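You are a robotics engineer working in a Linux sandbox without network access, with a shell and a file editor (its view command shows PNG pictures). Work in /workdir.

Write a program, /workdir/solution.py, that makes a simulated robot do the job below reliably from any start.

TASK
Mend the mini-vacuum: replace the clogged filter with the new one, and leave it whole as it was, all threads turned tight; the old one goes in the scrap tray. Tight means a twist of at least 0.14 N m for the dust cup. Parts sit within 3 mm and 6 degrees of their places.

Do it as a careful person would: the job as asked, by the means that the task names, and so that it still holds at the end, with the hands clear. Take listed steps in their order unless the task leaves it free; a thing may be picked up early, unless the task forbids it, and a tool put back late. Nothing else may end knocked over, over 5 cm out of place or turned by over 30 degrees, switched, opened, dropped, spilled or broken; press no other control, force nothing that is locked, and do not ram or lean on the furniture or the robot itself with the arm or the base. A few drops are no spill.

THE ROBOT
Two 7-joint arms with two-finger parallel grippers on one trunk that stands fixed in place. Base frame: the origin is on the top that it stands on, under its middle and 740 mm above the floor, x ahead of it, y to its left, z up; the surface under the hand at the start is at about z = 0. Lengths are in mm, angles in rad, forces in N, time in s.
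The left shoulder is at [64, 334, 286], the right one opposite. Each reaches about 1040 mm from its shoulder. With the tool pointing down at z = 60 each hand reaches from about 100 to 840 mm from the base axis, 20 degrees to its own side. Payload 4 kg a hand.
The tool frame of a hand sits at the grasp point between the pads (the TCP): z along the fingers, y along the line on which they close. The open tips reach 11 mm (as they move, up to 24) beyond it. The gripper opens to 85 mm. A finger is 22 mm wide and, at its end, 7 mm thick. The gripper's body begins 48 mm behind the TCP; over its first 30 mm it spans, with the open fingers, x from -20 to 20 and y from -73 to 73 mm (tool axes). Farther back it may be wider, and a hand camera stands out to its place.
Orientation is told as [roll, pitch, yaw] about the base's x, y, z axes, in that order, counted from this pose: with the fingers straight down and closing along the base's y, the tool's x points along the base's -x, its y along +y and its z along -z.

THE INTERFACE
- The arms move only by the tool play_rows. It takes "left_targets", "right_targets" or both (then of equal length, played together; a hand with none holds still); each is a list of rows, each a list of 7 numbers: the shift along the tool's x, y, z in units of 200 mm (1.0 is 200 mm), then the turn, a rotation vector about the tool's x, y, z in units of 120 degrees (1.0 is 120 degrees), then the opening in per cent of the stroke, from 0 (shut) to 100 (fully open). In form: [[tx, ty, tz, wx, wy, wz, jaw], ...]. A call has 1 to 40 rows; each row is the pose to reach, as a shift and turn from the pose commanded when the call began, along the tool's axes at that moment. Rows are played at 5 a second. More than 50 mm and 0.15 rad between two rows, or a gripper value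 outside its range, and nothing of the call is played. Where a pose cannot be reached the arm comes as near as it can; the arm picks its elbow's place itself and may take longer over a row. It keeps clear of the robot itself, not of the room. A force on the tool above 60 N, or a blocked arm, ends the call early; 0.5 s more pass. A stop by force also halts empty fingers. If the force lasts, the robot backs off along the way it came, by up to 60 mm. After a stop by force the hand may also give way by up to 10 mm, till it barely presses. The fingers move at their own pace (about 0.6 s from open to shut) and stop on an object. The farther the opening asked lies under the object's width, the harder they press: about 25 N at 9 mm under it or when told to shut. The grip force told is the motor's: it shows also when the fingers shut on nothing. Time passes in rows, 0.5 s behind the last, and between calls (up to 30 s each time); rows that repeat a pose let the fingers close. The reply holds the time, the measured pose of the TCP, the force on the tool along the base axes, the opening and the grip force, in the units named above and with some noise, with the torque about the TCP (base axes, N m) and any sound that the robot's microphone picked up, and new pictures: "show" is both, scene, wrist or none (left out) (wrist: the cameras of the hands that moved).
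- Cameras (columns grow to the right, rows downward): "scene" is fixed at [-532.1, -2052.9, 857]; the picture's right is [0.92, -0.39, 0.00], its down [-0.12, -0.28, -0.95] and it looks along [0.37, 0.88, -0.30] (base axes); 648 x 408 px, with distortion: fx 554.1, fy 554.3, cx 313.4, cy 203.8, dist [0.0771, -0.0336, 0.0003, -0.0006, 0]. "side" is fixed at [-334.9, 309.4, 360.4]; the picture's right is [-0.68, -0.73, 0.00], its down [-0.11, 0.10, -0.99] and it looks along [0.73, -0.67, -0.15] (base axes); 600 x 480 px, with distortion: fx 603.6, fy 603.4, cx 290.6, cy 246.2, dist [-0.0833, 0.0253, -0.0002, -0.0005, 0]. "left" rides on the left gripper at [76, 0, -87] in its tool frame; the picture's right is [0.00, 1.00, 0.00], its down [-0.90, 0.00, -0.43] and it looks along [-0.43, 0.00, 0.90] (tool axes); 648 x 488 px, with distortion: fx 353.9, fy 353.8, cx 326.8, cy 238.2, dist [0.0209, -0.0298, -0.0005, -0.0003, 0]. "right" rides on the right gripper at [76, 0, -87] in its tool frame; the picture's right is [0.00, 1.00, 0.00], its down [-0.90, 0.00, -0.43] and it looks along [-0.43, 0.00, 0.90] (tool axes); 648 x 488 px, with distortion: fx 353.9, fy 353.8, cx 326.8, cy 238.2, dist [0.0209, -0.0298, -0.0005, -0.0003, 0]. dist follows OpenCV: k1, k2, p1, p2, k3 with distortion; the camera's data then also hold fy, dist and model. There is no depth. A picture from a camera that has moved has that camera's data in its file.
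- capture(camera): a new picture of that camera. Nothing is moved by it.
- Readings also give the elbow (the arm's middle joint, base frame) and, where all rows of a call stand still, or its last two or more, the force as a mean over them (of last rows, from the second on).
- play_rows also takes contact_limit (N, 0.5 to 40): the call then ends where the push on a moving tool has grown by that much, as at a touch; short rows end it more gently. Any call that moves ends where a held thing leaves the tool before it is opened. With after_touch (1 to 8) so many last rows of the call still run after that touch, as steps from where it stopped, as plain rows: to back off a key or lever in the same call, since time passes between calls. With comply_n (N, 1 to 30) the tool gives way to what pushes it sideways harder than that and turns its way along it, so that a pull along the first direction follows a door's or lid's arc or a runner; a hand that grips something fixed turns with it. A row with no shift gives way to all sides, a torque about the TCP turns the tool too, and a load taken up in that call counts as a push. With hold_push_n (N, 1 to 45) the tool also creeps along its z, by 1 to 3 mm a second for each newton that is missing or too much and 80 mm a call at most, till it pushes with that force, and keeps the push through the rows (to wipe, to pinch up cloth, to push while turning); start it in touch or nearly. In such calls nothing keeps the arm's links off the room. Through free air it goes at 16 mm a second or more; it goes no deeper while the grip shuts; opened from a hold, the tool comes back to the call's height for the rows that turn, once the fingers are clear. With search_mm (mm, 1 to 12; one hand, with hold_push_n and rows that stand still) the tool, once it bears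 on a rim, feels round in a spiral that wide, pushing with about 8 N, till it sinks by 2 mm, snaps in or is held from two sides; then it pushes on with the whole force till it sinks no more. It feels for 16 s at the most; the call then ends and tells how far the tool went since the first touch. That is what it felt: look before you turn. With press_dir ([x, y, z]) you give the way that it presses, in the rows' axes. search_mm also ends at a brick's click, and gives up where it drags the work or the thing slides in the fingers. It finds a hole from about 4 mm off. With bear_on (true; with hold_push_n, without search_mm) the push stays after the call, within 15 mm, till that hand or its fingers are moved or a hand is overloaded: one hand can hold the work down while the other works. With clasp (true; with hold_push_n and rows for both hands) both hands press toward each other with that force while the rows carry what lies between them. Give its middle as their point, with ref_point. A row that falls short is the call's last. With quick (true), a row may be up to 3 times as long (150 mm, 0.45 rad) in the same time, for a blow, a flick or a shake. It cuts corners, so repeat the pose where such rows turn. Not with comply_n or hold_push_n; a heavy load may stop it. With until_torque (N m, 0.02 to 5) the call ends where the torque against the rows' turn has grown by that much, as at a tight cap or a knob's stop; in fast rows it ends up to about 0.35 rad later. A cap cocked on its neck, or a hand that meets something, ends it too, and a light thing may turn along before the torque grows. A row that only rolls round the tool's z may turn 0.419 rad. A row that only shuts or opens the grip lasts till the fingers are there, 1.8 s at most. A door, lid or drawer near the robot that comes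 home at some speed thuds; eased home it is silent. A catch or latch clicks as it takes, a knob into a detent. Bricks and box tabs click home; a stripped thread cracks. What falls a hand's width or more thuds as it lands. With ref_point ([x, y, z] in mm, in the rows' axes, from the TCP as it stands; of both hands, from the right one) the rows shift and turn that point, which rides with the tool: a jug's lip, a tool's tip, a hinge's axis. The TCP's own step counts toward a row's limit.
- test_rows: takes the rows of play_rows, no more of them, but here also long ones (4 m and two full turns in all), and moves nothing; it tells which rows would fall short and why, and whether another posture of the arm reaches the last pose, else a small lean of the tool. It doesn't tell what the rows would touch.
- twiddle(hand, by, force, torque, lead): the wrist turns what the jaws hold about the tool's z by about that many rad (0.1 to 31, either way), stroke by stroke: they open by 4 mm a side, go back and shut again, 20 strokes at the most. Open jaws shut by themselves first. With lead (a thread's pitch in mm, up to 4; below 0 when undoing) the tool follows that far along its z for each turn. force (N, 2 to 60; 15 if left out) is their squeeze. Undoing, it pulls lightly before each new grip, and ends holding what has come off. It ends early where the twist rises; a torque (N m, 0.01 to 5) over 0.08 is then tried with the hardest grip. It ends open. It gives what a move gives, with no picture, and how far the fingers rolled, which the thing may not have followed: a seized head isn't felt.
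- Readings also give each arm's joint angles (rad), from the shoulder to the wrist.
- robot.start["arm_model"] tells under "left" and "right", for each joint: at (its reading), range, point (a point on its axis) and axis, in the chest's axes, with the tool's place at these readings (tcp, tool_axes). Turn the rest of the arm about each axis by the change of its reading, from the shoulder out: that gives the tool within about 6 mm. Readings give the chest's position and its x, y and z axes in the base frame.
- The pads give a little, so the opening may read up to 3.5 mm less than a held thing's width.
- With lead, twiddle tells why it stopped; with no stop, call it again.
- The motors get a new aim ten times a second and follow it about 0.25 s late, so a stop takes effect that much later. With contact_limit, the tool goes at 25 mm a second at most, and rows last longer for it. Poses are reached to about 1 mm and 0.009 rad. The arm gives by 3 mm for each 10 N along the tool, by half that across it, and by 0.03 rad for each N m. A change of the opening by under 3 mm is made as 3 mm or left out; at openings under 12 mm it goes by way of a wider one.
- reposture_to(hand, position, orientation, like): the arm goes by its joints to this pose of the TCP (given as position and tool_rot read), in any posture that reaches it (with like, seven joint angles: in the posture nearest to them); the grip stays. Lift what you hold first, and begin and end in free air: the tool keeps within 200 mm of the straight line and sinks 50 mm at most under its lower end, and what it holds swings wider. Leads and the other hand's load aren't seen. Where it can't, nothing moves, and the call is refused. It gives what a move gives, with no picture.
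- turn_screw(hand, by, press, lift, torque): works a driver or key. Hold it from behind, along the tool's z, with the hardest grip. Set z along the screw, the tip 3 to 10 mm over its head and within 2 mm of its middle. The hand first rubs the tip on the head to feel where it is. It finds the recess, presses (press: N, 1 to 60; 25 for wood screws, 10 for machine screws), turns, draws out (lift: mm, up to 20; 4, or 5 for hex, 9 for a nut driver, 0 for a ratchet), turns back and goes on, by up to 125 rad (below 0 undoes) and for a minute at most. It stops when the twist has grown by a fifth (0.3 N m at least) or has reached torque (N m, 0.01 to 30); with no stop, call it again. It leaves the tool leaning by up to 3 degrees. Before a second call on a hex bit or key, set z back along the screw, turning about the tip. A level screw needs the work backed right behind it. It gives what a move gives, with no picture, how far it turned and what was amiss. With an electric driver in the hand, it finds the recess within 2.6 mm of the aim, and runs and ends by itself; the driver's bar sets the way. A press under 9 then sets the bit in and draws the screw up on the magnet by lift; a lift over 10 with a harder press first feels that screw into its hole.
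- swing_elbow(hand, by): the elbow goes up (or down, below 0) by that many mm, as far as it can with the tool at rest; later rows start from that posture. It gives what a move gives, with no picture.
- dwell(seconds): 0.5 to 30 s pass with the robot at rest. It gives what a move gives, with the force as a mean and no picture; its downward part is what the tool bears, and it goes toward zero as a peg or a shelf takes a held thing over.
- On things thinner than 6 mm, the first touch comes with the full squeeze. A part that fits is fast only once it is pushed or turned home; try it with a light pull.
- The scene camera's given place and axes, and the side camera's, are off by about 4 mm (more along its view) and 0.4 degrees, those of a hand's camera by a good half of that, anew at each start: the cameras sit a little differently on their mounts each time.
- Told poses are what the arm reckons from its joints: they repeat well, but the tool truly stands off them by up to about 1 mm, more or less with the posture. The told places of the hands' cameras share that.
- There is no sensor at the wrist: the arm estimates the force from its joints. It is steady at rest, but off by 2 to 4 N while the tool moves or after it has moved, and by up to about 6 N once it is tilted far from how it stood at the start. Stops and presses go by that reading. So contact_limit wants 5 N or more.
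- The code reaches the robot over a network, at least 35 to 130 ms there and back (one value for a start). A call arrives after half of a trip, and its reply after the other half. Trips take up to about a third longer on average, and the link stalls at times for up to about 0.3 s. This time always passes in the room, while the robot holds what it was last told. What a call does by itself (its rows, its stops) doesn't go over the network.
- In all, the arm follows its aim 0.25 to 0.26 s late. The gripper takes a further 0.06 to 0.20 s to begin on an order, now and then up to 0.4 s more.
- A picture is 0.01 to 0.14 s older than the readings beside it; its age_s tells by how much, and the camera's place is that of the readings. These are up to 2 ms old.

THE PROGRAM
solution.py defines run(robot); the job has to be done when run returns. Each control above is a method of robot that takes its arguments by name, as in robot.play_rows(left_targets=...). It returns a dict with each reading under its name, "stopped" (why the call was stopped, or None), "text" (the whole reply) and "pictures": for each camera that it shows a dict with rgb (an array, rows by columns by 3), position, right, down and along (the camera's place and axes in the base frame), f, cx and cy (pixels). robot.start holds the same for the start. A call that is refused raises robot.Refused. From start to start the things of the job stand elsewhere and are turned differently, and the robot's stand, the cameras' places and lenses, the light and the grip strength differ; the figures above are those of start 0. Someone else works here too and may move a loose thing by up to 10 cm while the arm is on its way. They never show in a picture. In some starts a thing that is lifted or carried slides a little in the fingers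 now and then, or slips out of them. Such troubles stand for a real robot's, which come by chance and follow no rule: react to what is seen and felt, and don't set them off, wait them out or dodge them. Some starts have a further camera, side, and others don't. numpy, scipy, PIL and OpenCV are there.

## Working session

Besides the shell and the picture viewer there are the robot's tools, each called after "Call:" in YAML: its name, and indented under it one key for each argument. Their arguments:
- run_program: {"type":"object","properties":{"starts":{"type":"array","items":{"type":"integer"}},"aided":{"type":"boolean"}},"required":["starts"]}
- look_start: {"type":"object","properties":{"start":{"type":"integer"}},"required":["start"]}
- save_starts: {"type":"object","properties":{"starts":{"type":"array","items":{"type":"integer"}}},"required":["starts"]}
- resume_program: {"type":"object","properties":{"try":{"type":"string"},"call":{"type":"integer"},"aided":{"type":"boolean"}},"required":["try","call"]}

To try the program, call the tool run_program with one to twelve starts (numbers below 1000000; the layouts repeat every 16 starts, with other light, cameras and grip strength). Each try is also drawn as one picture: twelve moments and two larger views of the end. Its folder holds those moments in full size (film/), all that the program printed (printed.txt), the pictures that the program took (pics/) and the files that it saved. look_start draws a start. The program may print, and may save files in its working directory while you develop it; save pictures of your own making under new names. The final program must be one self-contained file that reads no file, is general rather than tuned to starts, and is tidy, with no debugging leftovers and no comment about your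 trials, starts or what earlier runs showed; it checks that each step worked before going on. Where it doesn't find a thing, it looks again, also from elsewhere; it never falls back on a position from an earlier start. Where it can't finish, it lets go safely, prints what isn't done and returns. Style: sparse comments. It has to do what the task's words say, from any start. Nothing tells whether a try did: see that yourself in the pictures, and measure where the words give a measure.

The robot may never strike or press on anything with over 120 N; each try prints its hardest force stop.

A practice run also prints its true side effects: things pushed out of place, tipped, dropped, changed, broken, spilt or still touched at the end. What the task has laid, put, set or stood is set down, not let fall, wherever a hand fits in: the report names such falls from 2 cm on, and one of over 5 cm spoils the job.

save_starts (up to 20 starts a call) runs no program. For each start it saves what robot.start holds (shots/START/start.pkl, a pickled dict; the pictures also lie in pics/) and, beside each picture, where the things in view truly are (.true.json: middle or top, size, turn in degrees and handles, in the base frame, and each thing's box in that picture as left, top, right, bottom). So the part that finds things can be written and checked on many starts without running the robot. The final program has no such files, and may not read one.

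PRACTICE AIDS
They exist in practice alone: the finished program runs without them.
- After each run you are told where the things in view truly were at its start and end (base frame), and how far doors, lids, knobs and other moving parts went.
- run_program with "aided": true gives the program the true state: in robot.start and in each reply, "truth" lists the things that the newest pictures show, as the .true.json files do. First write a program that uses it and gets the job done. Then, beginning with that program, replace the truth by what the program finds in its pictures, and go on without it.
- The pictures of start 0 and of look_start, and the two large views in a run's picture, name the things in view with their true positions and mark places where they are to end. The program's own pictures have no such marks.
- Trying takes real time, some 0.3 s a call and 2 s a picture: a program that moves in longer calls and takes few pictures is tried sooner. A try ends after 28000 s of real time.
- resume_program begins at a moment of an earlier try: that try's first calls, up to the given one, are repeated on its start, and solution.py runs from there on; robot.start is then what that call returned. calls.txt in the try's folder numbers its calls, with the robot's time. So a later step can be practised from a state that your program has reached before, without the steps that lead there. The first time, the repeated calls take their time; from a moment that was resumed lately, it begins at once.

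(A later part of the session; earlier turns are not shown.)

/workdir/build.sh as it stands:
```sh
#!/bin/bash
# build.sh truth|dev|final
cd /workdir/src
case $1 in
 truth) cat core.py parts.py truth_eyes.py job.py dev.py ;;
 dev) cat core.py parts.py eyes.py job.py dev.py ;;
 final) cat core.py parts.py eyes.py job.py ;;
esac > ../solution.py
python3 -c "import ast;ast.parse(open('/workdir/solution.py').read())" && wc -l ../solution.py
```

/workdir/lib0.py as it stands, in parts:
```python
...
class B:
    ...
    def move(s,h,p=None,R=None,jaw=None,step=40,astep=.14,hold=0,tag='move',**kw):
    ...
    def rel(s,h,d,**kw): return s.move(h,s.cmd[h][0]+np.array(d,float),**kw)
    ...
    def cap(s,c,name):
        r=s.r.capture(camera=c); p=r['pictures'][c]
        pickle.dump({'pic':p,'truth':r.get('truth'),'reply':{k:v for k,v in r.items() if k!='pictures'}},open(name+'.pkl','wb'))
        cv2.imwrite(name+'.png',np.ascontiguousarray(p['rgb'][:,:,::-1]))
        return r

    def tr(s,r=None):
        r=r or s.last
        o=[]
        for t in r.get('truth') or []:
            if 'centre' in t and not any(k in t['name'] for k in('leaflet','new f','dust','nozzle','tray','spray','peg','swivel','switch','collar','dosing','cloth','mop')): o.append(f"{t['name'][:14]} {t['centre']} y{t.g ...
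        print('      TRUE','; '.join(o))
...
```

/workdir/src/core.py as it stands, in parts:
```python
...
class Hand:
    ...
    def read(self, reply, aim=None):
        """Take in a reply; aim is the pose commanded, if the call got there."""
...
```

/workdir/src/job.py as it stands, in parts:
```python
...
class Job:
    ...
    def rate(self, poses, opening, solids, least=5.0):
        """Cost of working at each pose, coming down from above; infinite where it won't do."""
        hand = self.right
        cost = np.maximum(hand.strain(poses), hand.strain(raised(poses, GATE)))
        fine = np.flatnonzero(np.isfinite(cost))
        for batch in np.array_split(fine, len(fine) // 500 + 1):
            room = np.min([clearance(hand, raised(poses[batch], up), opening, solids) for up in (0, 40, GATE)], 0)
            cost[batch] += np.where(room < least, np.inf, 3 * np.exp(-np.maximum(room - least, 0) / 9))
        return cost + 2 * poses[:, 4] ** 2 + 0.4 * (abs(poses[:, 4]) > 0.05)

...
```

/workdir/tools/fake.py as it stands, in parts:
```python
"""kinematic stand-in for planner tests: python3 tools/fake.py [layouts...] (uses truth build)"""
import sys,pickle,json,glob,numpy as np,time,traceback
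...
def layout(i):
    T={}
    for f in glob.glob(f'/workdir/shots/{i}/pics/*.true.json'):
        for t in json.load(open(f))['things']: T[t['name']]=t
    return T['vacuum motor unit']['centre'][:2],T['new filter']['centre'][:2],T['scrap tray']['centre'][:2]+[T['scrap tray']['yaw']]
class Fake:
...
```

```bash
cd /workdir; python3 - <<'E'
s=open('tools/fake.py').read()
s=s.replace("T['scrap tray']['centre'][:2]+[T['scrap tray']['yaw']]","T['scrap']['top'][:2]+[T['scrap']['yaw']]")
open('tools/fake.py','w').write(s)
E
python3 tools/fake.py
```

```text
0 [230.0, -200.0] [ -86. -163.] [  44. -144.] 2.7s n131 t:dus-140 p:dus(138,-37)140 t:mes-140 p:mes(124,89)-100 t:foa-150/10 p:foa(-114,89)-100/10 t:clo-140/10 p:clo(44,-144)170/10 t:new(-86,-163)160/40 p:new-150/40 t:foa(-114,89)-100/10 p:foa-150/10 t:mes(124,89)-110 p:mes-140 t:dus(138,-37)150 
1 [280.0, -200.0] [ 30. 119.] [ -31. -129.] 4.6s n132 t:dus-140 p:dus(124,-135)160 t:mes-150/10 p:mes(-170,89)-100/10 t:foa-150 p:foa(138,-9)-160 t:clo-150/20 p:clo(-31,-129)-150/20 t:new(30,119)-90 p:new-150 t:foa(138,-9)-160 p:foa-150 t:mes(-170,89)-100/10 p:mes-150/10 t:dus(124,-135)160 
2 [230.0, -200.0] [-42.  67.] [  -1. -148.] 3.7s n131 t:dus-140 p:dus(124,-135)160 t:mes-140 p:mes(138,89)-100 t:foa-140 p:foa(138,-23)-160 t:clo-140/20 p:clo(-1,-148)150/20 t:new(-42,67)-80/20 p:new-140/20 t:foa(138,-23)-160 p:foa-140 t:mes(138,89)-110 p:mes-140 t:dus(124,-135)160 
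3 [230.0, -200.0] [-75.  57.] [  49. -144.] 3.0s n131 t:dus-140 p:dus(138,-65)160 t:mes-140 p:mes(138,89)-100 t:foa-140 p:foa(26,103)-80 t:clo-140/10 p:clo(49,-144)-170/10 t:new(-75,57)-70/20 p:new-140/20 t:foa(26,103)-80 p:foa-140 t:mes(138,89)-110 p:mes-140 t:dus(138,-65)160 
4 [280.0, -200.0] [-96.  53.] [ -51. -132.] 4.3s n132 t:dus-140 p:dus(124,-135)160 t:mes-150 p:mes(124,89)-100 t:foa-150 p:foa(138,-23)-160 t:clo-150/20 p:clo(-51,-132)160/20 t:new(-96,53)-90/10 p:new-150/10 t:foa(138,-23)-160 p:foa-150 t:mes(124,89)-110 p:mes-150 t:dus(124,-135)160 
5 [280.0, -200.0] [-115.  -36.] [  97. -164.] 4.1s n132 t:dus-140 p:dus(138,-37)140 t:mes-150 p:mes(124,89)-100 t:foa-150 p:foa(-58,103)-100 t:clo-150 p:clo(97,-164)-140 t:new(-115,-36)-90/30 p:new-150/30 t:foa(-58,103)-100 p:foa-150 t:mes(124,89)-110 p:mes-150 t:dus(138,-37)150 
6 [330.0, -200.0] [-142. -192.] [   1. -157.] 5.4s n131 t:dus-140 p:dus(-170,117)-140 t:mes-150 p:mes(124,89)-100 t:foa-150 p:foa(124,-149)160 t:clo-150 p:clo(1,-157)150 t:new(-142,-192)100/30 p:new-150/30 t:foa(124,-149)160 p:foa-150 t:mes(124,89)-110 p:mes-150 t:dus(-170,117)-130 
7 [280.0, -300.0] [-140.  -41.] [ -11. -128.] 3.9s n131 t:dus-150 p:dus(124,-121)180 t:mes-170 p:mes(124,89)-100 t:foa-170 p:foa(138,-9)-140 t:clo-170/10 p:clo(-11,-128)130/10 t:new(-140,-41)160/40 p:new-170/40 t:foa(138,-9)150 p:foa-170 t:mes(124,89)-110 p:mes-170 t:dus(124,-121)180 
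8 [230.0, -200.0] [105. -17.] [  19. -147.] 3.9s n131 t:dus-140 p:dus(138,-135)-160 t:mes-140/10 p:mes(-128,89)-100/10 t:foa-140 p:foa(138,103)-100 t:clo-140/20 p:clo(19,-147)160/20 t:new(105,-17)-170 p:new-140 t:foa(138,103)-100 p:foa-140 t:mes(-128,89)-100/10 p:mes-140/10 t:dus(138,-135)-160 
9 [230.0, -200.0] [79. 19.] [  48. -150.] 5.5s n131 t:dus-140 p:dus(-128,103)-80 t:mes-140 p:mes(138,89)-100 t:foa-140 p:foa(152,-149)160 t:clo-140/10 p:clo(48,-150)170/10 t:new(79,19)-130/10 p:new-140/10 t:foa(152,-149)160 p:foa-140 t:mes(138,89)-110 p:mes-140 t:dus(-128,103)-90 
10 [330.0, -300.0] [   1. -104.] [-147. -133.] 6.4s n131 t:dus-150 p:dus(138,-135)160 t:mes-170 p:mes(124,89)-100 t:foa-170 p:foa(-30,103)-100 t:clo-170/20 p:clo(-147,-133)150/20 t:new(1,-104)130 p:new-170 t:foa(-30,103)-100 p:foa-170 t:mes(124,89)-110 p:mes-170 t:dus(138,-135)160 
11 [330.0, -250.0] [-158.    4.] [ -47. -131.] 5.9s n132 t:dus-150 p:dus(124,-135)160 t:mes-160 p:mes(124,89)-100 t:foa-160 p:foa(138,-23)-160 t:clo-160/10 p:clo(-47,-131)170/10 t:new(-158,4)-140/30 p:new-160/30 t:foa(138,-23)-160 p:foa-160 t:mes(124,89)-110 p:mes-160 t:dus(124,-135)160 
12 [330.0, -200.0] [-141. -160.] [ -31. -135.] 6.7s n131 t:dus-140 p:dus(-170,117)-140 t:mes-150 p:mes(124,89)-100 t:foa-150 p:foa(124,-149)160 t:clo-150/10 p:clo(-31,-135)170/10 t:new(-141,-160)160/30 p:new-150/30 t:foa(124,-149)160 p:foa-150 t:mes(124,89)-110 p:mes-150 t:dus(-170,117)-130 
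13 [280.0, -250.0] [60. 55.] [131. -93.] 4.6s n131 t:dus-130 p:dus(26,-177)100 t:mes-160/20 p:mes(-170,89)-100/20 t:foa-160 p:foa(138,103)-100 t:clo-160 p:clo(131,-93)160 t:new(60,55)-170/10 p:new-160/10 t:foa(138,103)-100 p:foa-160 t:mes(-170,89)-110/20 p:mes-160/20 t:dus(26,-177)100 
14 [230.0, -200.0] [-128.   24.] [  24. -126.] 3.8s n132 t:dus-140 p:dus(138,-149)-140 t:mes-140 p:mes(124,89)-100 t:foa-140 p:foa(138,-23)-160 t:clo-140/20 p:clo(24,-126)-130/20 t:new(-128,24)-100/20 p:new-140/20 t:foa(138,-23)-160 p:foa-140 t:mes(124,89)-110 p:mes-140 t:dus(138,-149)-140 
15 [280.0, -200.0] [-121.  -86.] [  96. -153.] 4.2s n132 t:dus-140 p:dus(-170,117)180 t:mes-150 p:mes(124,89)-100 t:foa-150 p:foa(138,-9)-140 t:clo-150 p:clo(96,-153)180 t:new(-121,-86)170/30 p:new-150/30 t:foa(138,-9)-140 p:foa-150 t:mes(124,89)-110 p:mes-150 t:dus(-170,117)-170 
```

```bash
cd /workdir; sed -i 's/return cost + 2 \* poses\[:, 4\] \*\* 2 + 0.4 \* (abs(poses\[:, 4\]) > 0.05)/return cost + 2 * poses[:, 4] ** 2 + 0.8 * (abs(poses[:, 4]) > 0.05)/' src/job.py; ./build.sh truth
```

```text
712 ../solution.py
```

Call:
run_program:
  starts: [0]
  aided: true

```text
start 0: the program ran to its end; ended at 295 s after 157 calls; force stops 0; side effects: sv foam is still touched; picture: runs/018_start0/film.png
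truly, at the start (base frame, mm): vacuum motor unit middle [230.0, -200.0, 69.0], turned -90.0 degrees; new filter middle [144.0, -363.0, 30.0], turned -21.0 degrees; dust cup middle [230.0, -200.0, 168.0], turned -90.0 degrees; crevice nozzle middle [230.0, -200.0, 227.0], turned -90.0 degrees; scrap top [274.0, -344.0, 4.0], turned -104.0 degrees; light switch rocker middle [685.0, -650.0, 453.0], turned to 7.0 degrees (shut -7.0, open 7.0); mophead leaflet middle [339.0, -660.0, 133.0], turned -90.0 degrees; green spray head middle [385.0, 9.0, 56.0], turned -90.0 degrees; blue spray head middle [310.0, 9.0, 56.0], turned -90.0 degrees; scrap tray middle [274.0, -344.0, 15.0], turned -104.0 degrees; yellow spray head middle [235.0, 9.0, 56.0], turned -90.0 degrees; vacuum leaflet middle [563.0, -239.0, 133.0], turned -90.0 degrees; peg board middle [310.0, 5.0, 26.0], turned -90.0 degrees; swivel post middle [120.0, -450.0, 28.0], turned 0.0 degrees
truly, at the end (base frame, mm): vacuum motor unit middle [230.0, -200.0, 69.0], turned -90.0 degrees; new filter middle [230.0, -200.0, 140.0], turned 19.0 degrees; foam sleeve middle [200.0, -97.0, 22.0], turned -54.0 degrees; mesh shroud middle [354.0, -111.0, 30.0], turned -50.0 degrees; dust cup middle [368.0, -237.0, 50.0], turned 11.0 degrees; crevice nozzle middle [368.0, -237.0, 109.0], turned 11.0 degrees; clogged filter middle [275.0, -343.0, 34.0], turned -140.0 degrees; scrap top [274.0, -344.0, 4.0], turned -104.0 degrees; dosing cup middle [155.0, -5.0, 28.0], turned -90.0 degrees; yellow spray head middle [235.0, 9.0, 56.0], turned -90.0 degrees; peg board middle [310.0, 5.0, 26.0], turned -90.0 degrees; blue spray head middle [310.0, 9.0, 56.0], turned -90.0 degrees; green spray head middle [385.0,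 9.0, 56.0], turned -90.0 degrees; yellow screw collar middle [155.0, 140.0, 18.0], turned -90.0 degrees; scrap tray middle [274.0, -344.0, 15.0], turned -104.0 degrees; blue screw collar middle [155.0, 210.0, 18.0], turned -90.0 degrees
truly, parts that move: light switch rocker turns from -7 (shut) to 7 (open) degrees: 7 at the start, 7 to 7 on the way, 7 at the end
.4 -0.1]
140 t273 R play_ settle<lower<put p[229.6 -200.6 179.9] r[0.00 -0.69 -2.62] F[-1.5 0.4 2.0] o25.2 q[0.5 0.5 -0.2 1.9 0.0 1.4 -0.1]
141 t274 R play_ settle<lower<put p[229.8 -200.0 180.3] r[-0.00 -0.68 -2.62] F[-1.9 -0.9 1.6] o25.2 q[0.5 0.5 -0.2 1.9 0.0 1.4 -0.1]
142 t278 R play_ lower<put<transfer p[229.8 -200.3 160.1] r[-0.00 -0.68 -2.62] F[-1.1 1.3 1.8] o25.2 q[0.5 0.5 -0.2 1.9 0.0 1.3 -0.1] stopped in row 14 (right hand): the force on the tool changed by as much as was asked; the commanded pose now lies on the row's line, as far along as the tool got
143 t279 R play_ grip<let_go<put p[229.8 -200.3 160.1] r[-0.00 -0.68 -2.62] F[-1.3 1.2 1.2] o44.0 q[0.5 0.5 -0.2 1.9 0.0 1.3 -0.1]
144 t281 R play_ let_go<put<transfer p[230.1 -199.9 245.2] r[-0.00 -0.68 -2.62] F[-2.3 0.9 1.5] o44.0 q[0.4 0.4 -0.2 1.8 -0.0 1.6 -0.1]
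145 PIC let_go<put<transfer new filter [230, -200, 140] y19 t0
146 t283 R play_ grip<grasp<transfer p[230.0 -199.9 244.9] r[-0.00 -0.68 -2.61] F[-2.2 0.8 2.0] o54.0 q[0.5 0.4 -0.2 1.8 -0.0 1.6 -0.1]
148 t286 R play_ travel<go_above<grasp p[199.5 -96.9 123.9] r[-0.00 -0.01 -1.74] F[-0.7 0.3 2.1] o54.0 q[0.7 0.3 -0.4 2.3 0.2 0.6 0.2]
149 PIC grasp<transfer 
150 t290 R play_ grasp<transfer p[199.6 -97.0 44.8] r[-0.00 -0.01 -1.74] F[-0.1 0.6 0.9] o54.0 q[0.9 0.5 -0.2 2.4 0.4 0.3 -0.0]
151 t291 R play_ settle<grasp<transfer p[199.6 -97.4 39.3] r[-0.00 -0.00 -1.74] F[-0.1 1.9 2.7] o54.0 q[0.9 0.5 -0.2 2.4 0.4 0.3 -0.0]
152 t292 R play_ settle<grasp<transfer p[200.0 -96.4 40.6] r[0.00 0.01 -1.74] F[-0.1 1.3 0.9] o54.0 q[0.9 0.5 -0.2 2.4 0.4 0.2 -0.0]
153 t293 R play_ settle<grasp<transfer p[199.9 -97.1 40.0] r[-0.00 -0.00 -1.75] F[1.1 2.1 1.0] o54.0 q[0.9 0.5 -0.2 2.4 0.4 0.3 -0.0]
154 t294 R play_ grip<grasp<transfer p[200.0 -97.1 40.0] r[-0.00 -0.00 -1.75] F[1.0 2.0 1.1] o20.8 q[0.9 0.5 -0.2 2.4 0.4 0.3 -0.0]
Traceback (most recent call last):
  File "solution.py", line 705, in run
    try: _run(L)
         ~~~~^^^
  File "solution.py", line 662, in run
    Job(robot).run()
    ~~~~~~~~~~~~~~^^
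  File "solution.py", line 657, in run
    self.transfer(part, self.fit_placings)
    ~~~~~~~~~~~~~^^^^^^^^^^^^^^^^^^^^^^^^^
  File "solution.py", line 621, in transfer
    self.grasp(part, placings)
    ~~~~~~~~~~^^^^^^^^^^^^^^^^
  File "solution.py", line 572, in grasp
    raise Trouble(f"the fingers missed the {part.name}")
<run_path>.Trouble: the fingers missed the foam sleeve
155 PIC  
156 PIC  
157 PIC  
END calls 157 sim 294s real 483s cpu 4s
```

```bash
cd /workdir; sed -e 's/stopped in row \([0-9]*\) (right hand): the force on the tool changed.*/TOUCH \1/' runs/018_start0/printed.txt | cut -c1-260 | head -140
```

```text
2 t6 L play_ travel<ready_left p[440.1 230.2 450.6] r[0.00 0.53 2.88] F[-0.3 -1.7 -0.9] o85.2 q[0.5 -0.2 0.2 1.7 0.1 1.1 -0.1]
3 t11 L repos ready_left p[529.6 190.0 439.9] r[0.00 1.36 2.80] F[0.2 -1.6 -2.0] o85.2 q[0.2 -0.1 0.0 2.4 0.3 -0.5 -0.2]
5 t17 R play_ travel<survey p[339.7 -249.8 379.7] r[0.00 0.00 -3.14] F[-0.1 1.9 2.1] o85.2 q[0.5 -0.1 0.2 1.7 0.0 1.5 -0.3]
6 PIC survey 
8 t20 R play_ travel<survey p[300.0 -329.7 379.9] r[-0.00 -0.01 1.74] F[1.1 1.5 0.5] o85.2 q[0.3 -0.2 0.2 1.8 0.0 1.5 -1.5]
9 PIC survey 
11 t25 R play_ travel<survey p[300.3 -149.5 380.3] r[0.00 -0.00 -1.92] F[0.8 0.2 1.2] o85.2 q[0.7 -0.0 0.0 1.7 0.0 1.5 0.6]
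12 PIC survey 
14 t30 L play_ travel<hold_motor<unscrew p[258.4 -163.8 156.6] r[0.02 1.36 0.88] F[-1.2 -0.8 2.4] o85.2 q[0.5 1.0 -0.1 1.7 1.8 -1.3 -0.4]
15 t33 L play_ hold_motor<unscrew p[235.9 -190.6 108.4] r[0.02 1.36 0.88] F[-1.4 -1.8 2.6] o85.2 q[0.6 1.1 -0.1 1.7 1.7 -1.3 -0.3]
16 t34 L play_ settle<hold_motor<unscrew p[233.5 -193.3 103.4] r[0.02 1.36 0.88] F[-1.3 -2.0 2.7] o85.2 q[0.6 1.1 -0.1 1.7 1.7 -1.3 -0.3]
17 t35 L play_ settle<hold_motor<unscrew p[234.3 -194.8 103.7] r[-0.01 1.35 0.85] F[-1.7 -1.1 2.1] o85.2 q[0.6 1.1 -0.1 1.7 1.7 -1.3 -0.3]
18 t37 L play_ grip<hold_motor<unscrew p[234.4 -194.9 103.7] r[-0.02 1.35 0.86] F[-2.0 -0.4 2.0] o55.6 q[0.6 1.1 -0.1 1.7 1.7 -1.3 -0.3]
19 t39 R play_ grip<grasp<unscrew p[300.3 -149.8 380.1] r[0.00 -0.00 -1.92] F[1.2 0.6 1.3] o74.0 q[0.7 -0.0 0.0 1.7 0.0 1.5 0.6]
21 t41 R play_ travel<go_above<grasp p[230.2 -199.9 287.8] r[0.00 -0.00 -2.44] F[0.3 1.4 0.4] o74.0 q[0.7 -0.2 0.0 2.1 0.0 1.2 0.0]
22 PIC grasp<unscrew 
23 t44 R play_ grasp<unscrew p[230.4 -199.4 208.5] r[0.00 -0.00 -2.44] F[1.4 1.1 2.0] o74.0 q[0.7 -0.1 0.0 2.3 0.0 0.9 0.1]
24 t46 R play_ settle<grasp<unscrew p[230.1 -199.8 202.9] r[0.00 -0.00 -2.44] F[-0.2 0.2 0.7] o74.0 q[0.7 -0.1 0.0 2.3 0.0 0.9 0.1]
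25 t47 R play_ grip<grasp<unscrew p[230.3 -199.9 203.2] r[0.00 -0.00 -2.44] F[-0.6 0.0 1.6] o55.6 q[0.7 -0.1 0.0 2.3 0.0 0.9 0.1]
26 PIC feel_in_hand<grasp<unscrew cloth gripper [-35, -450, 8] y-90 t0
   in hand dust cup [-0.1  0.  85.2] 0
27 t112 R twidd unscrew p[230.5 -199.5 215.4] r[-0.01 0.00 0.17] F[-0.5 -0.1 1.0] o55.6 q[0.6 -0.1 -0.0 2.3 0.0 1.0 2.7] fingers rolled: -12.06 strokes: 6 stopped: it has come off its thread and is still held
28 t113 R play_ grip<unscrew p[230.4 -199.5 215.3] r[-0.01 0.01 0.17] F[-0.4 0.0 1.0] o55.6 q[0.6 -0.1 -0.0 2.3 0.0 1.0 2.7]
29 PIC feel_in_hand<unscrew dust cup [230, -199, 180] y-118 t0; cloth gripper [40, -450, 8] y-90 t0
   in hand dust cup [-0.1  0.  85.3] 0
30 t115 R play_ lift<unscrew p[230.3 -199.5 232.1] r[-0.01 0.00 0.17] F[0.8 1.9 0.0] o55.6 q[0.6 -0.1 -0.0 2.2 0.0 1.0 2.7]
31 t116 R play_ lift<unscrew p[229.9 -199.9 301.3] r[-0.01 0.00 0.17] F[0.7 0.5 -1.1] o55.6 q[0.6 -0.2 -0.0 2.1 0.0 1.3 2.7]
32 PIC feel_in_hand<lift<unscrew dust cup [230, -200, 266] y-118 t0
   in hand dust cup [-0.3  0.  85.3] 0
34 t125 R play_ travel<go_above<lower p[368.1 -237.0 170.1] r[-0.00 0.00 2.45] F[-1.2 1.1 -1.2] o55.6 q[0.2 0.2 -0.1 2.1 0.0 0.8 -1.0]
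35 PIC feel_in_hand<lower<put dust cup [368, -237, 135] y12 t0
   in hand dust cup [-0.2  0.  85.1] 0
36 t126 R play_ settle<lower<put p[367.9 -237.2 162.3] r[-0.00 0.00 2.44] F[0.5 1.4 1.1] o55.6 q[0.2 0.2 -0.1 2.1 0.0 0.8 -1.0]
37 t129 R play_ lower<put<unscrew p[368.0 -237.7 107.2] r[0.00 0.00 2.45] F[-0.7 1.5 1.3] o55.6 q[0.2 0.4 -0.1 2.2 0.0 0.6 -1.0]
38 t130 R play_ settle<lower<put p[368.0 -237.6 105.8] r[-0.00 0.00 2.44] F[-1.4 1.7 1.0] o55.6 q[0.2 0.4 -0.1 2.2 0.0 0.6 -1.0]
39 t131 R play_ settle<lower<put p[368.1 -237.5 106.0] r[-0.00 0.00 2.44] F[-1.4 2.0 1.0] o55.6 q[0.2 0.4 -0.1 2.2 0.0 0.6 -1.0]
40 t132 R play_ settle<lower<put p[367.8 -236.3 106.8] r[0.01 0.00 2.44] F[-0.3 1.3 1.1] o55.6 q[0.3 0.4 -0.0 2.2 0.0 0.6 -1.0]
41 t136 R play_ lower<put<unscrew p[367.6 -236.7 85.4] r[0.01 0.00 2.44] F[0.3 2.1 1.9] o55.6 q[0.3 0.4 -0.0 2.2 0.0 0.5 -1.0] TOUCH 14
42 t137 R play_ grip<let_go<put p[368.0 -236.5 85.1] r[0.00 0.00 2.44] F[0.6 1.8 0.8] o74.0 q[0.3 0.4 -0.0 2.2 0.0 0.5 -1.0]
43 t139 R play_ let_go<put<unscrew p[368.4 -236.6 170.6] r[-0.00 0.00 2.44] F[-1.4 1.8 0.0] o74.0 q[0.2 0.2 -0.1 2.1 0.0 0.8 -1.0]
44 PIC let_go<put<unscrew dust cup [368, -237, 50] y11 t0
45 t141 L play_ grip<release_motor<unscrew p[234.5 -194.8 103.6] r[-0.01 1.35 0.86] F[0.0 -1.5 2.8] o85.2 q[0.6 1.1 -0.1 1.7 1.7 -1.3 -0.3]
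46 t143 L play_ release_motor<unscrew p[259.7 -165.6 157.2] r[-0.01 1.35 0.86] F[-1.6 -1.7 0.9] o85.2 q[0.5 1.0 -0.1 1.8 1.8 -1.3 -0.4]
48 t147 L play_ travel<release_motor<unscrew p[526.6 189.9 443.5] r[-0.02 1.37 2.77] F[-2.8 -3.7 -1.9] o85.2 q[0.1 -0.1 -0.0 2.4 0.3 -0.5 -0.3]
49 t149 R play_ grip<grasp<transfer p[368.2 -236.6 170.2] r[0.00 0.00 2.44] F[-1.5 2.0 0.2] o60.8 q[0.2 0.2 -0.1 2.1 0.0 0.8 -1.0]
51 t153 R play_ travel<go_above<grasp p[229.6 -200.6 245.2] r[0.00 0.00 -2.44] F[0.0 0.7 1.1] o60.8 q[0.4 -0.2 -0.2 2.2 -0.0 1.1 0.1]
52 PIC grasp<transfer 
53 t157 R play_ grasp<transfer p[230.2 -200.4 164.9] r[0.00 0.00 -2.44] F[0.7 1.3 2.2] o60.8 q[0.4 0.0 -0.2 2.4 0.0 0.7 0.1]
54 t158 R play_ settle<grasp<transfer p[230.3 -200.8 159.2] r[0.00 0.00 -2.44] F[0.5 1.7 3.0] o60.8 q[0.4 0.0 -0.2 2.4 0.0 0.7 0.0]
55 t159 R play_ settle<grasp<transfer p[229.9 -199.6 160.2] r[0.00 0.00 -2.45] F[-0.2 2.2 1.1] o60.8 q[0.4 0.0 -0.2 2.4 0.0 0.7 0.0]
56 t160 R play_ grip<grasp<transfer p[230.0 -199.6 160.4] r[-0.01 -0.00 -2.45] F[-0.3 2.2 0.2] o42.4 q[0.4 0.0 -0.2 2.4 0.0 0.7 0.1]
57 PIC feel_in_hand<grasp<transfer 
   in hand mesh shroud [-0.2  0.  42.4] 0
58 t162 R play_ lift<transfer p[230.1 -199.7 176.3] r[-0.01 0.00 -2.45] F[-0.4 1.9 -0.3] o42.4 q[0.4 -0.0 -0.2 2.4 -0.0 0.8 0.1]
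59 t164 R play_ lift<transfer p[229.8 -200.2 245.7] r[-0.01 0.00 -2.45] F[0.8 1.6 1.2] o42.4 q[0.4 -0.2 -0.2 2.2 -0.0 1.1 0.1]
60 PIC feel_in_hand<lift<transfer mesh shroud [229, -200, 233] y-90 t0
   in hand mesh shroud [-0.5  0.  42.7] 0
62 t168 R play_ travel<go_above<lower p[354.0 -111.1 128.0] r[-0.00 0.00 -1.75] F[-0.8 0.8 1.7] o42.4 q[0.5 0.4 -0.2 2.0 0.1 0.7 0.6]
63 PIC feel_in_hand<lower<put mesh shroud [354, -111, 115] y-50 t0
   in hand mesh shroud [ 0.  0. 43.] 0
64 t169 R play_ settle<lower<put p[353.9 -111.2 120.4] r[-0.00 0.00 -1.75] F[-0.4 0.9 2.1] o42.4 q[0.5 0.4 -0.2 2.0 0.1 0.7 0.6]
65 t172 R play_ lower<put<transfer p[353.8 -111.2 64.7] r[-0.00 0.00 -1.75] F[-0.1 0.1 2.2] o42.4 q[0.5 0.5 -0.2 2.1 0.2 0.5 0.6]
66 t173 R play_ settle<lower<put p[353.9 -111.2 63.9] r[-0.00 0.00 -1.75] F[-0.9 0.9 2.0] o42.4 q[0.5 0.5 -0.2 2.1 0.2 0.5 0.6]
67 t177 R play_ lower<put<transfer p[353.6 -111.0 42.7] r[-0.00 0.00 -1.75] F[-0.1 0.9 1.3] o42.4 q[0.5 0.6 -0.2 2.1 0.2 0.4 0.6] TOUCH 14
68 t178 R play_ grip<let_go<put p[353.7 -111.0 42.6] r[-0.00 0.00 -1.75] F[-0.1 0.9 0.8] o61.6 q[0.5 0.6 -0.2 2.1 0.2 0.4 0.6]
69 t180 R play_ let_go<put<transfer p[353.3 -111.1 127.9] r[-0.00 0.00 -1.75] F[0.8 -0.3 0.0] o61.6 q[0.5 0.4 -0.2 2.0 0.1 0.7 0.6]
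70 PIC let_go<put<transfer mesh shroud [354, -111, 30] y-50 t0
71 t182 R play_ grip<grasp<transfer p[353.4 -111.0 127.8] r[-0.00 0.00 -1.75] F[0.7 -0.3 -0.1] o54.4 q[0.5 0.4 -0.2 2.0 0.1 0.7 0.6]
73 t185 R play_ travel<go_above<grasp p[230.1 -200.0 243.0] r[0.00 0.00 -2.44] F[0.4 2.3 -0.9] o54.8 q[0.4 -0.1 -0.2 2.2 -0.0 1.1 0.1]
74 PIC grasp<transfer 
75 t189 R play_ grasp<transfer p[230.2 -199.7 163.1] r[0.00 0.00 -2.44] F[1.0 0.7 2.0] o54.4 q[0.4 0.0 -0.2 2.4 0.0 0.7 0.0]
76 t190 R play_ settle<grasp<transfer p[230.0 -200.0 157.8] r[0.00 0.00 -2.44] F[0.9 1.5 2.2] o54.4 q[0.4 0.0 -0.2 2.4 0.0 0.7 0.0]
77 t192 R play_ grip<grasp<transfer p[230.0 -200.0 157.8] r[0.00 0.00 -2.44] F[0.9 1.4 2.2] o34.8 q[0.4 0.0 -0.2 2.4 0.0 0.7 0.0]
78 PIC feel_in_hand<grasp<transfer 
   in hand foam sleeve [ 0.   0.  39.8] 0
79 t193 R play_ lift<transfer p[230.3 -200.1 174.0] r[0.00 0.00 -2.44] F[0.1 1.1 0.9] o34.8 q[0.4 -0.0 -0.2 2.4 0.0 0.8 0.1]
80 t195 R play_ lift<transfer p[229.7 -200.3 242.8] r[0.00 0.00 -2.44] F[1.2 1.4 0.9] o34.8 q[0.4 -0.1 -0.2 2.2 -0.0 1.1 0.1]
81 PIC feel_in_hand<lift<transfer foam sleeve [230, -200, 225] y-91 t0
   in hand foam sleeve [ 0.4  0.  39.8] 0
83 t199 R play_ travel<go_above<lower p[200.5 -97.0 124.4] r[0.00 0.00 -1.75] F[-0.7 0.2 2.4] o34.8 q[0.7 0.3 -0.4 2.3 0.2 0.6 0.2]
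84 PIC feel_in_hand<lower<put foam sleeve [200, -97, 107] y-51 t0
   in hand foam sleeve [-0.2  0.  39.4] 0
85 t200 R play_ settle<lower<put p[200.5 -96.6 116.4] r[0.00 0.00 -1.75] F[1.3 2.2 1.8] o34.8 q[0.7 0.3 -0.4 2.3 0.2 0.6 0.2]
86 t201 R play_ settle<lower<put p[200.4 -97.6 116.5] r[0.00 0.00 -1.74] F[0.1 1.3 1.3] o34.8 q[0.7 0.3 -0.4 2.3 0.2 0.6 0.2]
87 t202 R play_ settle<lower<put p[199.6 -96.4 116.2] r[0.00 0.00 -1.75] F[-0.2 1.0 1.6] o34.8 q[0.7 0.3 -0.4 2.3 0.2 0.6 0.2]
88 t205 R play_ lower<put<transfer p[199.5 -96.7 61.2] r[0.00 0.00 -1.75] F[-1.7 1.5 1.4] o34.8 q[0.8 0.4 -0.3 2.4 0.3 0.3 0.0]
89 t206 R play_ settle<lower<put p[199.4 -96.8 60.4] r[0.00 0.00 -1.75] F[-1.1 0.8 1.8] o34.8 q[0.8 0.4 -0.2 2.4 0.3 0.3 0.0]
90 t207 R play_ settle<lower<put p[199.5 -96.7 60.5] r[0.00 0.00 -1.74] F[-0.1 0.7 1.1] o34.8 q[0.8 0.4 -0.3 2.4 0.3 0.3 0.0]
91 t208 R play_ settle<lower<put p[200.6 -97.0 60.4] r[0.00 0.00 -1.75] F[0.6 0.7 0.5] o34.8 q[0.8 0.4 -0.2 2.4 0.3 0.3 0.0]
92 t211 R play_ lower<put<transfer p[200.4 -96.6 39.8] r[0.00 0.00 -1.75] F[0.5 1.5 1.7] o34.8 q[0.9 0.5 -0.2 2.4 0.4 0.2 -0.0] TOUCH 13
93 t213 R play_ grip<let_go<put p[200.4 -96.7 39.7] r[0.00 0.00 -1.75] F[0.5 1.2 1.3] o54.0 q[0.9 0.5 -0.2 2.4 0.4 0.2 -0.0]
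94 t215 R play_ let_go<put<transfer p[199.8 -96.9 125.3] r[0.00 0.00 -1.75] F[-1.5 1.6 0.4] o54.0 q[0.7 0.3 -0.4 2.3 0.2 0.6 0.2]
95 PIC let_go<put<transfer foam sleeve [200, -97, 22] y-51 t0
96 t217 R play_ grip<grasp<transfer p[199.9 -96.8 125.0] r[0.00 0.00 -1.75] F[-1.6 1.5 0.5] o44.0 q[0.7 0.3 -0.4 2.3 0.2 0.6 0.2]
98 t220 R play_ travel<go_above<grasp p[230.5 -200.2 244.7] r[-0.01 -0.17 -2.45] F[-2.0 1.7 1.0] o44.0 q[0.4 -0.0 -0.2 2.1 0.0 1.2 0.0]
99 PIC grasp<transfer 
100 t224 R play_ grasp<transfer p[230.2 -200.3 164.9] r[-0.00 -0.17 -2.44] F[-0.7 3.0 2.0] o44.0 q[0.4 0.1 -0.3 2.3 0.0 0.9 -0.0]
101 t225 R play_ settle<grasp<transfer p[230.5 -200.4 159.4] r[-0.01 -0.17 -2.44] F[-2.2 0.2 0.8] o44.0 q[0.4 0.2 -0.3 2.3 0.1 0.9 -0.0]
102 t226 R play_ settle<grasp<transfer p[230.2 -200.2 160.6] r[0.00 -0.17 -2.45] F[-0.6 1.6 -0.6] o44.0 q[0.4 0.2 -0.3 2.3 0.1 0.9 -0.0]
103 t227 R play_ grip<grasp<transfer p[230.1 -200.2 160.5] r[0.00 -0.17 -2.44] F[-0.6 1.5 0.8] o26.0 q[0.4 0.2 -0.3 2.3 0.1 0.9 -0.0]
104 PIC feel_in_hand<grasp<transfer 
   in hand clogged filter [ 8.5  0.  49.8] 0
105 t229 R play_ lift<transfer p[230.2 -199.4 176.6] r[0.00 -0.17 -2.44] F[-0.3 1.3 0.7] o26.0 q[0.4 0.1 -0.3 2.2 0.0 1.0 -0.0]
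106 t231 R play_ lift<transfer p[229.1 -200.0 246.2] r[0.00 -0.17 -2.44] F[-0.4 2.0 -0.3] o26.0 q[0.4 -0.0 -0.3 2.1 0.0 1.2 0.0]
107 PIC feel_in_hand<lift<transfer clogged filter [229, -200, 225] y-90 t0
   in hand clogged filter [ 8.5  0.  50.5] 0
109 t234 R play_ travel<go_above<lower p[274.0 -344.1 140.7] r[-0.00 -0.17 2.97] F[-0.1 1.1 1.0] o26.0 q[0.0 0.2 0.1 2.3 -0.0 0.8 -0.0]
110 PIC feel_in_hand<lower<put clogged filter [274, -344, 120] y-140 t0; cloth gripper [-35, -450, 8] y-90 t0
   in hand clogged filter [ 8.4  0.  50. ] 0
111 t235 R play_ settle<lower<put p[274.8 -344.2 132.9] r[-0.00 -0.17 2.97] F[-0.2 0.4 1.4] o26.0 q[0.0 0.2 0.1 2.3 -0.0 0.8 -0.0]
112 t236 R play_ settle<lower<put p[273.3 -343.4 131.6] r[-0.00 -0.17 2.96] F[-1.0 1.5 0.9] o26.0 q[0.0 0.2 0.1 2.3 -0.1 0.8 -0.0]
113 t237 R play_ settle<lower<put p[274.2 -343.7 131.3] r[-0.00 -0.17 2.96] F[-0.7 0.9 1.2] o26.0 q[0.0 0.2 0.1 2.3 -0.1 0.8 -0.0]
114 t240 R play_ lower<put<transfer p[273.9 -344.7 76.5] r[0.01 -0.17 2.96] F[-1.1 2.4 1.7] o26.0 q[-0.0 0.4 0.1 2.4 -0.1 0.5 0.0]
115 t241 R play_ settle<lower<put p[273.9 -344.8 75.4] r[0.01 -0.17 2.96] F[-0.8 1.9 1.8] o26.0 q[-0.0 0.4 0.1 2.4 -0.1 0.5 0.0]
116 t242 R play_ settle<lower<put p[274.4 -343.9 75.5] r[-0.00 -0.16 2.96] F[-0.3 1.1 1.1] o26.0 q[-0.0 0.4 0.1 2.4 -0.1 0.5 0.0]
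117 t245 R play_ lower<put<transfer p[275.0 -343.5 54.8] r[-0.00 -0.16 2.96] F[-1.4 1.9 2.8] o26.0 q[-0.0 0.5 0.1 2.4 -0.1 0.4 0.0] TOUCH 14
118 t246 R play_ grip<let_go<put p[275.0 -343.5 54.8] r[-0.00 -0.16 2.96] F[-1.4 1.9 2.5] o44.4 q[-0.0 0.5 0.1 2.4 -0.1 0.4 0.0]
119 t248 R play_ let_go<put<transfer p[274.0 -343.6 139.9] r[-0.00 -0.16 2.96] F[0.6 2.3 0.5] o44.4 q[0.0 0.2 0.1 2.3 -0.0 0.8 -0.0]
120 PIC let_go<put<transfer clogged filter [275, -343, 34] y-140 t0; cloth gripper [40, -450, 8] y-90 t0; cloth gripper [-35, -450, 8] y-90 t0
121 t250 R play_ grip<grasp<transfer p[274.0 -343.6 139.5] r[-0.00 -0.16 2.96] F[0.7 2.3 0.5] o44.4 q[0.0 0.2 0.1 2.3 -0.0 0.8 -0.0]
123 t252 R play_ travel<go_above<grasp p[143.4 -363.7 134.9] r[-0.00 -0.70 2.96] F[-0.2 -0.2 2.3] o44.4 q[-0.1 0.4 0.2 2.4 0.0 1.1 0.1]
124 PIC grasp<transfer cloth gripper [40, -450, 8] y-90 t0; cloth gripper [-35, -450, 8] y-90 t0; cloth gripper [-90, -510, 8] y-90 t0
125 t256 R play_ grasp<transfer p[143.9 -363.6 54.6] r[-0.00 -0.70 2.97] F[-0.3 2.4 3.5] o44.4 q[-0.1 0.7 0.1 2.4 -0.0 0.7 0.1]
126 t257 R play_ settle<grasp<transfer p[143.7 -363.6 49.2] r[-0.00 -0.70 2.97] F[-2.2 0.7 2.3] o44.4 q[-0.1 0.7 0.1 2.4 -0.0 0.7 0.1]
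127 t258 R play_ settle<grasp<transfer p[144.0 -362.6 50.2] r[0.00 -0.69 2.97] F[-1.4 0.2 1.0] o44.4 q[-0.1 0.7 0.1 2.4 -0.0 0.7 0.1]
128 t260 R play_ grip<grasp<transfer p[144.0 -362.6 50.2] r[0.00 -0.69 2.97] F[-1.2 0.2 1.0] o25.2 q[-0.1 0.7 0.1 2.4 -0.0 0.7 0.1]
129 PIC feel_in_hand<grasp<transfer cloth gripper [40, -450, 8] y-90 t0; cloth gripper [-35, -450, 8] y-90 t0; cloth gripper [-90, -510, 8] y-90 t0
   in hand new filter [31.9  0.  38.7] 0
130 t262 R play_ lift<transfer p[143.8 -363.0 66.1] r[0.00 -0.69 2.97] F[-2.4 1.2 0.4] o25.2 q[-0.1 0.7 0.1 2.4 -0.0 0.8 0.1]
131 t263 R play_ lift<transfer p[143.5 -362.7 135.5] r[0.00 -0.69 2.97] F[-0.3 0.4 1.4] o25.2 q[-0.1 0.4 0.2 2.4 0.0 1.0 0.1]
132 PIC feel_in_hand<lift<transfer new filter [143, -362, 115] y-21 t0; cloth gripper [40, -450, 8] y-90 t0; cloth gripper [-35, -450, 8] y-90 t0; cloth gripper [-90, -510, 8] y-90 t0
   in hand new filter [31.7  0.  39.3] 0
134 t266 R play_ travel<go_above<lower p[228.8 -198.3 246.5] r[0.01 -0.69 -2.62] F[-1.7 0.6 1.8] o25.2 q[0.5 0.4 -0.2 1.8 -0.0 1.6 -0.1]
135 PIC feel_in_hand<lower<put new filter [229, -198, 227] y19 t0; cloth gripper [40, -450, 8] y-90 t0
   in hand new filter [31.6  0.  38.1] 0
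136 t267 R play_ settle<lower<put p[227.8 -199.7 236.4] r[0.01 -0.68 -2.62] F[0.3 1.0 1.5] o25.2 q[0.5 0.4 -0.2 1.8 -0.0 1.6 -0.1]
137 t268 R play_ settle<lower<put p[230.1 -199.6 237.8] r[-0.00 -0.69 -2.61] F[0.4 1.3 0.3] o25.2 q[0.5 0.4 -0.2 1.8 -0.0 1.6 -0.1]
138 t270 R play_ settle<lower<put p[229.9 -200.2 235.9] r[-0.00 -0.69 -2.62] F[-1.7 1.3 1.1] o25.2 q[0.5 0.4 -0.2 1.8 -0.0 1.6 -0.1]
139 t272 R play_ lower<put<transfer p[229.5 -200.8 180.9] r[0.00 -0.69 -2.62] F[-1.2 0.4 1.1] o25.2 q[0.5 0.5 -0.2 1.9 0.0 1.4 -0.1]
140 t273 R play_ settle<lower<put p[229.6 -200.6 179.9] r[0.00 -0.69 -2.62] F[-1.5 0.4 2.0] o25.2 q[0.5 0.5 -0.2 1.9 0.0 1.4 -0.1]
```

View /workdir/runs/018_start0/film.png

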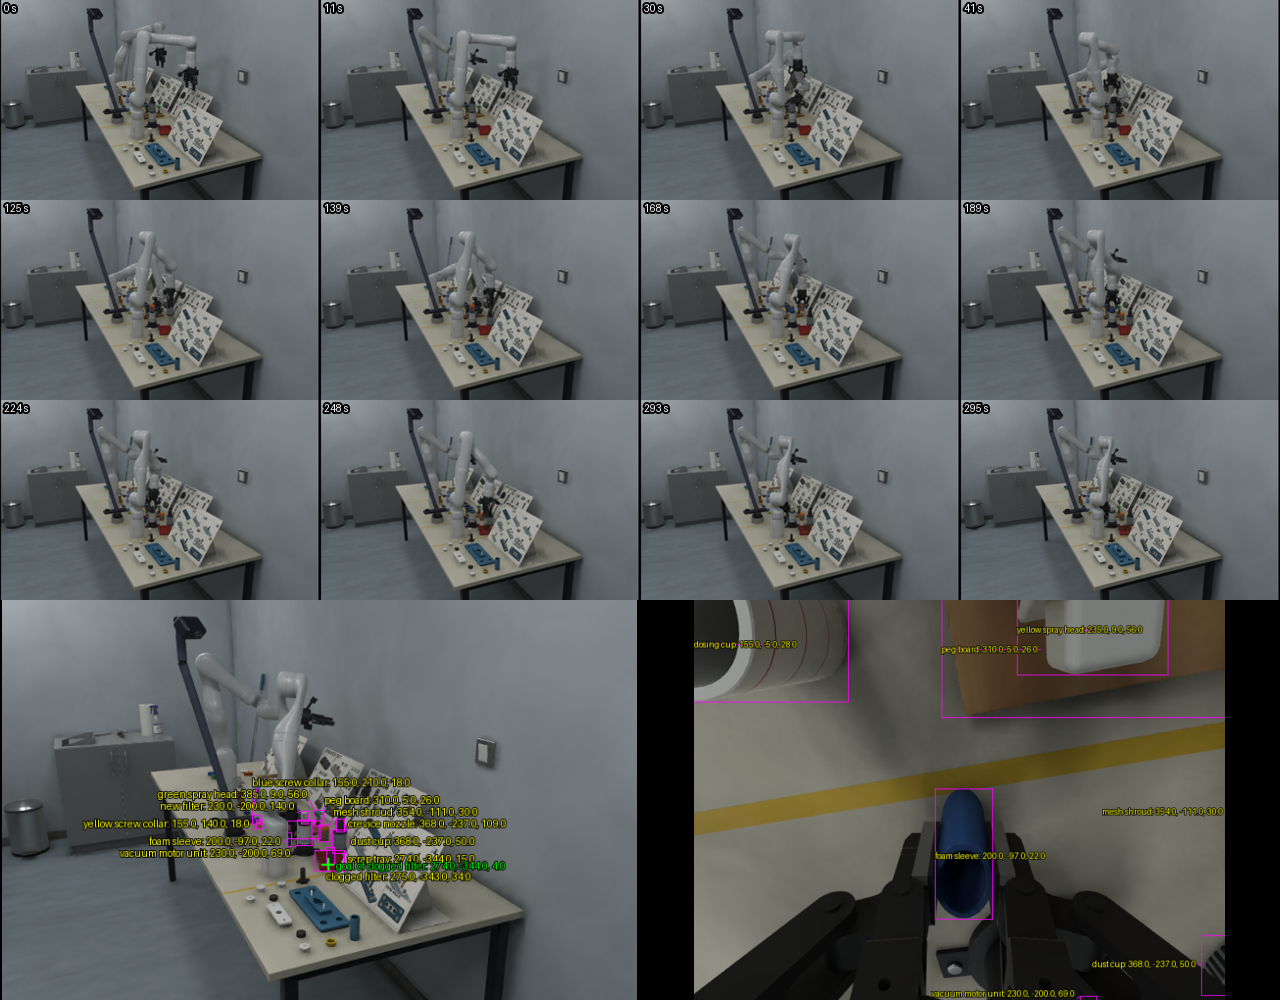

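```bash
cd /workdir
cat > ex.py <<'E'
def run(robot):
    b=B(robot); b.jaw['right']=54/.85
    C=np.array([230,-200,0.]); 
    for j in (34.5,):
        b.move('right',jaw=j,hold=4,tag=f'jaw{j}'); b.tr(b.cap('right',f'r{j}'))
    b.rel('right',[0,0,30],step=8); b.tr(b.cap('right','up'))
    b.rel('right',[0,0,170],step=25)
    b.move('right',C+[0,0,240],step=25,hold=1); b.tr(b.cap('right','over'))
    b.move('right',C+[0,0,214],step=8,hold=1)
    b.move('right',C+[0,0,154],step=2.5,contact_limit=5); b.tr(b.cap('right','in'))
    b.move('right',jaw=54,hold=3); b.rel('right',[0,0,70],step=20); b.tr(b.cap('right','out'))
E
cat lib0.py ex.py > solution.py
```

```text
(no output)
```

Call:
resume_program:
  try: "018_start0"
  call: 153
  aided: true

```text
start 0: the program ran to its end; ended at 311 s after 13 calls; force stops 0; side effects: none; picture: runs/019_start0/film.png
truly, at the start (base frame, mm): vacuum motor unit middle [230.0, -200.0, 69.0], turned -90.0 degrees; new filter middle [144.0, -363.0, 30.0], turned -21.0 degrees; dust cup middle [230.0, -200.0, 168.0], turned -90.0 degrees; crevice nozzle middle [230.0, -200.0, 227.0], turned -90.0 degrees; scrap top [274.0, -344.0, 4.0], turned -104.0 degrees; light switch rocker middle [685.0, -650.0, 453.0], turned to 7.0 degrees (shut -7.0, open 7.0); mophead leaflet middle [339.0, -660.0, 133.0], turned -90.0 degrees; green spray head middle [385.0, 9.0, 56.0], turned -90.0 degrees; blue spray head middle [310.0, 9.0, 56.0], turned -90.0 degrees; scrap tray middle [274.0, -344.0, 15.0], turned -104.0 degrees; yellow spray head middle [235.0, 9.0, 56.0], turned -90.0 degrees; vacuum leaflet middle [563.0, -239.0, 133.0], turned -90.0 degrees; peg board middle [310.0, 5.0, 26.0], turned -90.0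 degrees; swivel post middle [120.0, -450.0, 28.0], turned 0.0 degrees
truly, at the end (base frame, mm): vacuum motor unit middle [230.0, -200.0, 69.0], turned -90.0 degrees; new filter middle [230.0, -200.0, 140.0], turned 19.0 degrees; foam sleeve middle [200.0, -97.0, 22.0], turned -53.0 degrees; mesh shroud middle [354.0, -111.0, 30.0], turned -50.0 degrees; dust cup middle [368.0, -237.0, 50.0], turned 11.0 degrees; crevice nozzle middle [368.0, -237.0, 109.0], turned 11.0 degrees; clogged filter middle [275.0, -343.0, 34.0], turned -140.0 degrees; scrap top [274.0, -344.0, 4.0], turned -104.0 degrees; yellow spray head middle [235.0, 9.0, 56.0], turned -90.0 degrees; scrap tray middle [274.0, -344.0, 15.0], turned -104.0 degrees; blue spray head middle [310.0, 9.0, 56.0], turned -90.0 degrees; dosing cup middle [155.0, -5.0, 28.0], turned -90.0 degrees; green spray head middle [385.0, 9.0, 56.0], turned -90.0 degrees; peg board middle [310.0, 5.0, 26.0], turned -90.0 degrees; swivel post middle [120.0, -450.0, 28.0], turned 0.0 degrees; vacuum leaflet middle [563.0, -239.0, 133.0], turned -90.0 degrees
truly, parts that move: light switch rocker turns from -7 (shut) to 7 (open) degrees: 7 at the start, 7 to 7 on the way, 7 at the end
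[jaw34.5] t=294.9 p=[200.1, -97.0, 39.7] r=[-0.002, -0.003, -1.75] F=[1.1, 2.3, 1.0] T=[-0.44, 0.14, -0.07] o=35.2 ff=0.0 q7=-0.031
      TRUE vacuum motor u [230.0, -200.0, 69.0] y-90.0 t0 [56.0, 56.0, 121.0]; foam sleeve [200.0, -97.0, 22.0] y-52.0 t0 [36.0, 36.0, 44.0]; mesh shroud [354.0, -111.0, 30.0] y-50.0 t0 [43.0, 43.0, 60.0]
[move] t=296.4 p=[199.7, -97.5, 69.6] r=[0.0, -0.003, -1.75] F=[-0.2, 1.8, -0.1] T=[-0.21, -0.02, -0.08] o=35.2 ff=0.0 q7=0.023
      TRUE vacuum motor u [230.0, -200.0, 69.0] y-90.0 t0; foam sleeve [200.0, -97.0, 22.0] y-53.0 t0; mesh shroud [354.0, -111.0, 30.0] y-50.0 t0
[move] t=298.6 p=[199.3, -97.3, 240.0] r=[0.0, -0.002, -1.75] F=[-0.2, 0.6, 0.6] T=[-0.28, -0.04, -0.12] o=35.2 ff=0.1 q7=0.36
[move] t=300.4 p=[229.1, -200.1, 240.4] r=[0.005, 0.0, -1.75] F=[-1.8, 2.2, 1.2] T=[-0.44, -0.12, -0.12] o=35.2 ff=0.0 q7=0.794
      TRUE vacuum motor u [230.0, -200.0, 69.0] y-90.0 t0; foam sleeve [200.0, -97.0, 22.0] y-53.0 t0; mesh shroud [354.0, -111.0, 30.0] y-50.0 t0
[move] t=302.2 p=[229.4, -200.3, 214.2] r=[0.005, -0.002, -1.75] F=[-0.2, 1.8, 2.8] T=[-0.43, 0.0, -0.1] o=35.2 ff=0.1 q7=0.778
[move] t=307.6 p=[229.9, -200.0, 154.1] r=[0.005, -0.002, -1.75] F=[-1.1, 0.8, 2.6] T=[-0.17, -0.07, -0.05] o=35.2 ff=0.1 q7=0.712
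      TRUE vacuum motor u [230.0, -200.0, 69.0] y-90.0 t0; foam sleeve [200.0, -97.0, 22.0] y-53.0 t0; mesh shroud [354.0, -111.0, 30.0] y-50.0 t0
[move] t=309.4 p=[229.9, -200.0, 154.2] r=[0.005, -0.002, -1.75] F=[-0.9, 0.8, 2.5] T=[-0.17, -0.05, -0.05] o=54.0 ff=0.1 q7=0.712
[move] t=310.8 p=[229.6, -200.1, 224.5] r=[0.007, 0.0, -1.751] F=[1.1, 1.6, 1.2] T=[-0.16, 0.16, -0.13] o=54.0 ff=0.1 q7=0.787
      TRUE vacuum motor u [230.0, -200.0, 69.0] y-90.0 t0; foam sleeve [200.0, -97.0, 22.0] y-53.0 t0; mesh shroud [354.0, -111.0, 30.0] y-50.0 t0; clogged filter [275.0, -343.0, 34.0] y-140.0 t0 [26.0, 26.0, 60.0]
```

```bash
cd /workdir; cat > ex.py <<'E'
def run(robot):
    b=B(robot); b.jaw['right']=54/.85
    C=np.array([230,-200,0.]); 
    for j in (33.5,32.5,31.5,30,28):
        b.move('right',jaw=j,hold=3,tag=f'jaw{j}')
        b.rel('right',[0,0,20],step=8); r=b.cap('right',f'r{j}'); b.tr(r)
        b.rel('right',[0,0,-20],step=8); b.move('right',jaw=48,hold=1)
    b.move('right',jaw=31,hold=3)
    b.rel('right',[0,0,200],step=25)
    b.move('right',C+[0,0,240],step=25,hold=1); b.tr(b.cap('right','over'))
    b.move('right',C+[0,0,214],step=8,hold=1)
    b.move('right',C+[0,0,154],step=2.5,contact_limit=5); b.tr(b.cap('right','in'))
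    b.move('right',jaw=54,hold=3); b.rel('right',[0,0,70],step=20); b.tr(b.cap('right','out'))
E
cat lib0.py ex.py > solution.py
```

```text
(no output)
```

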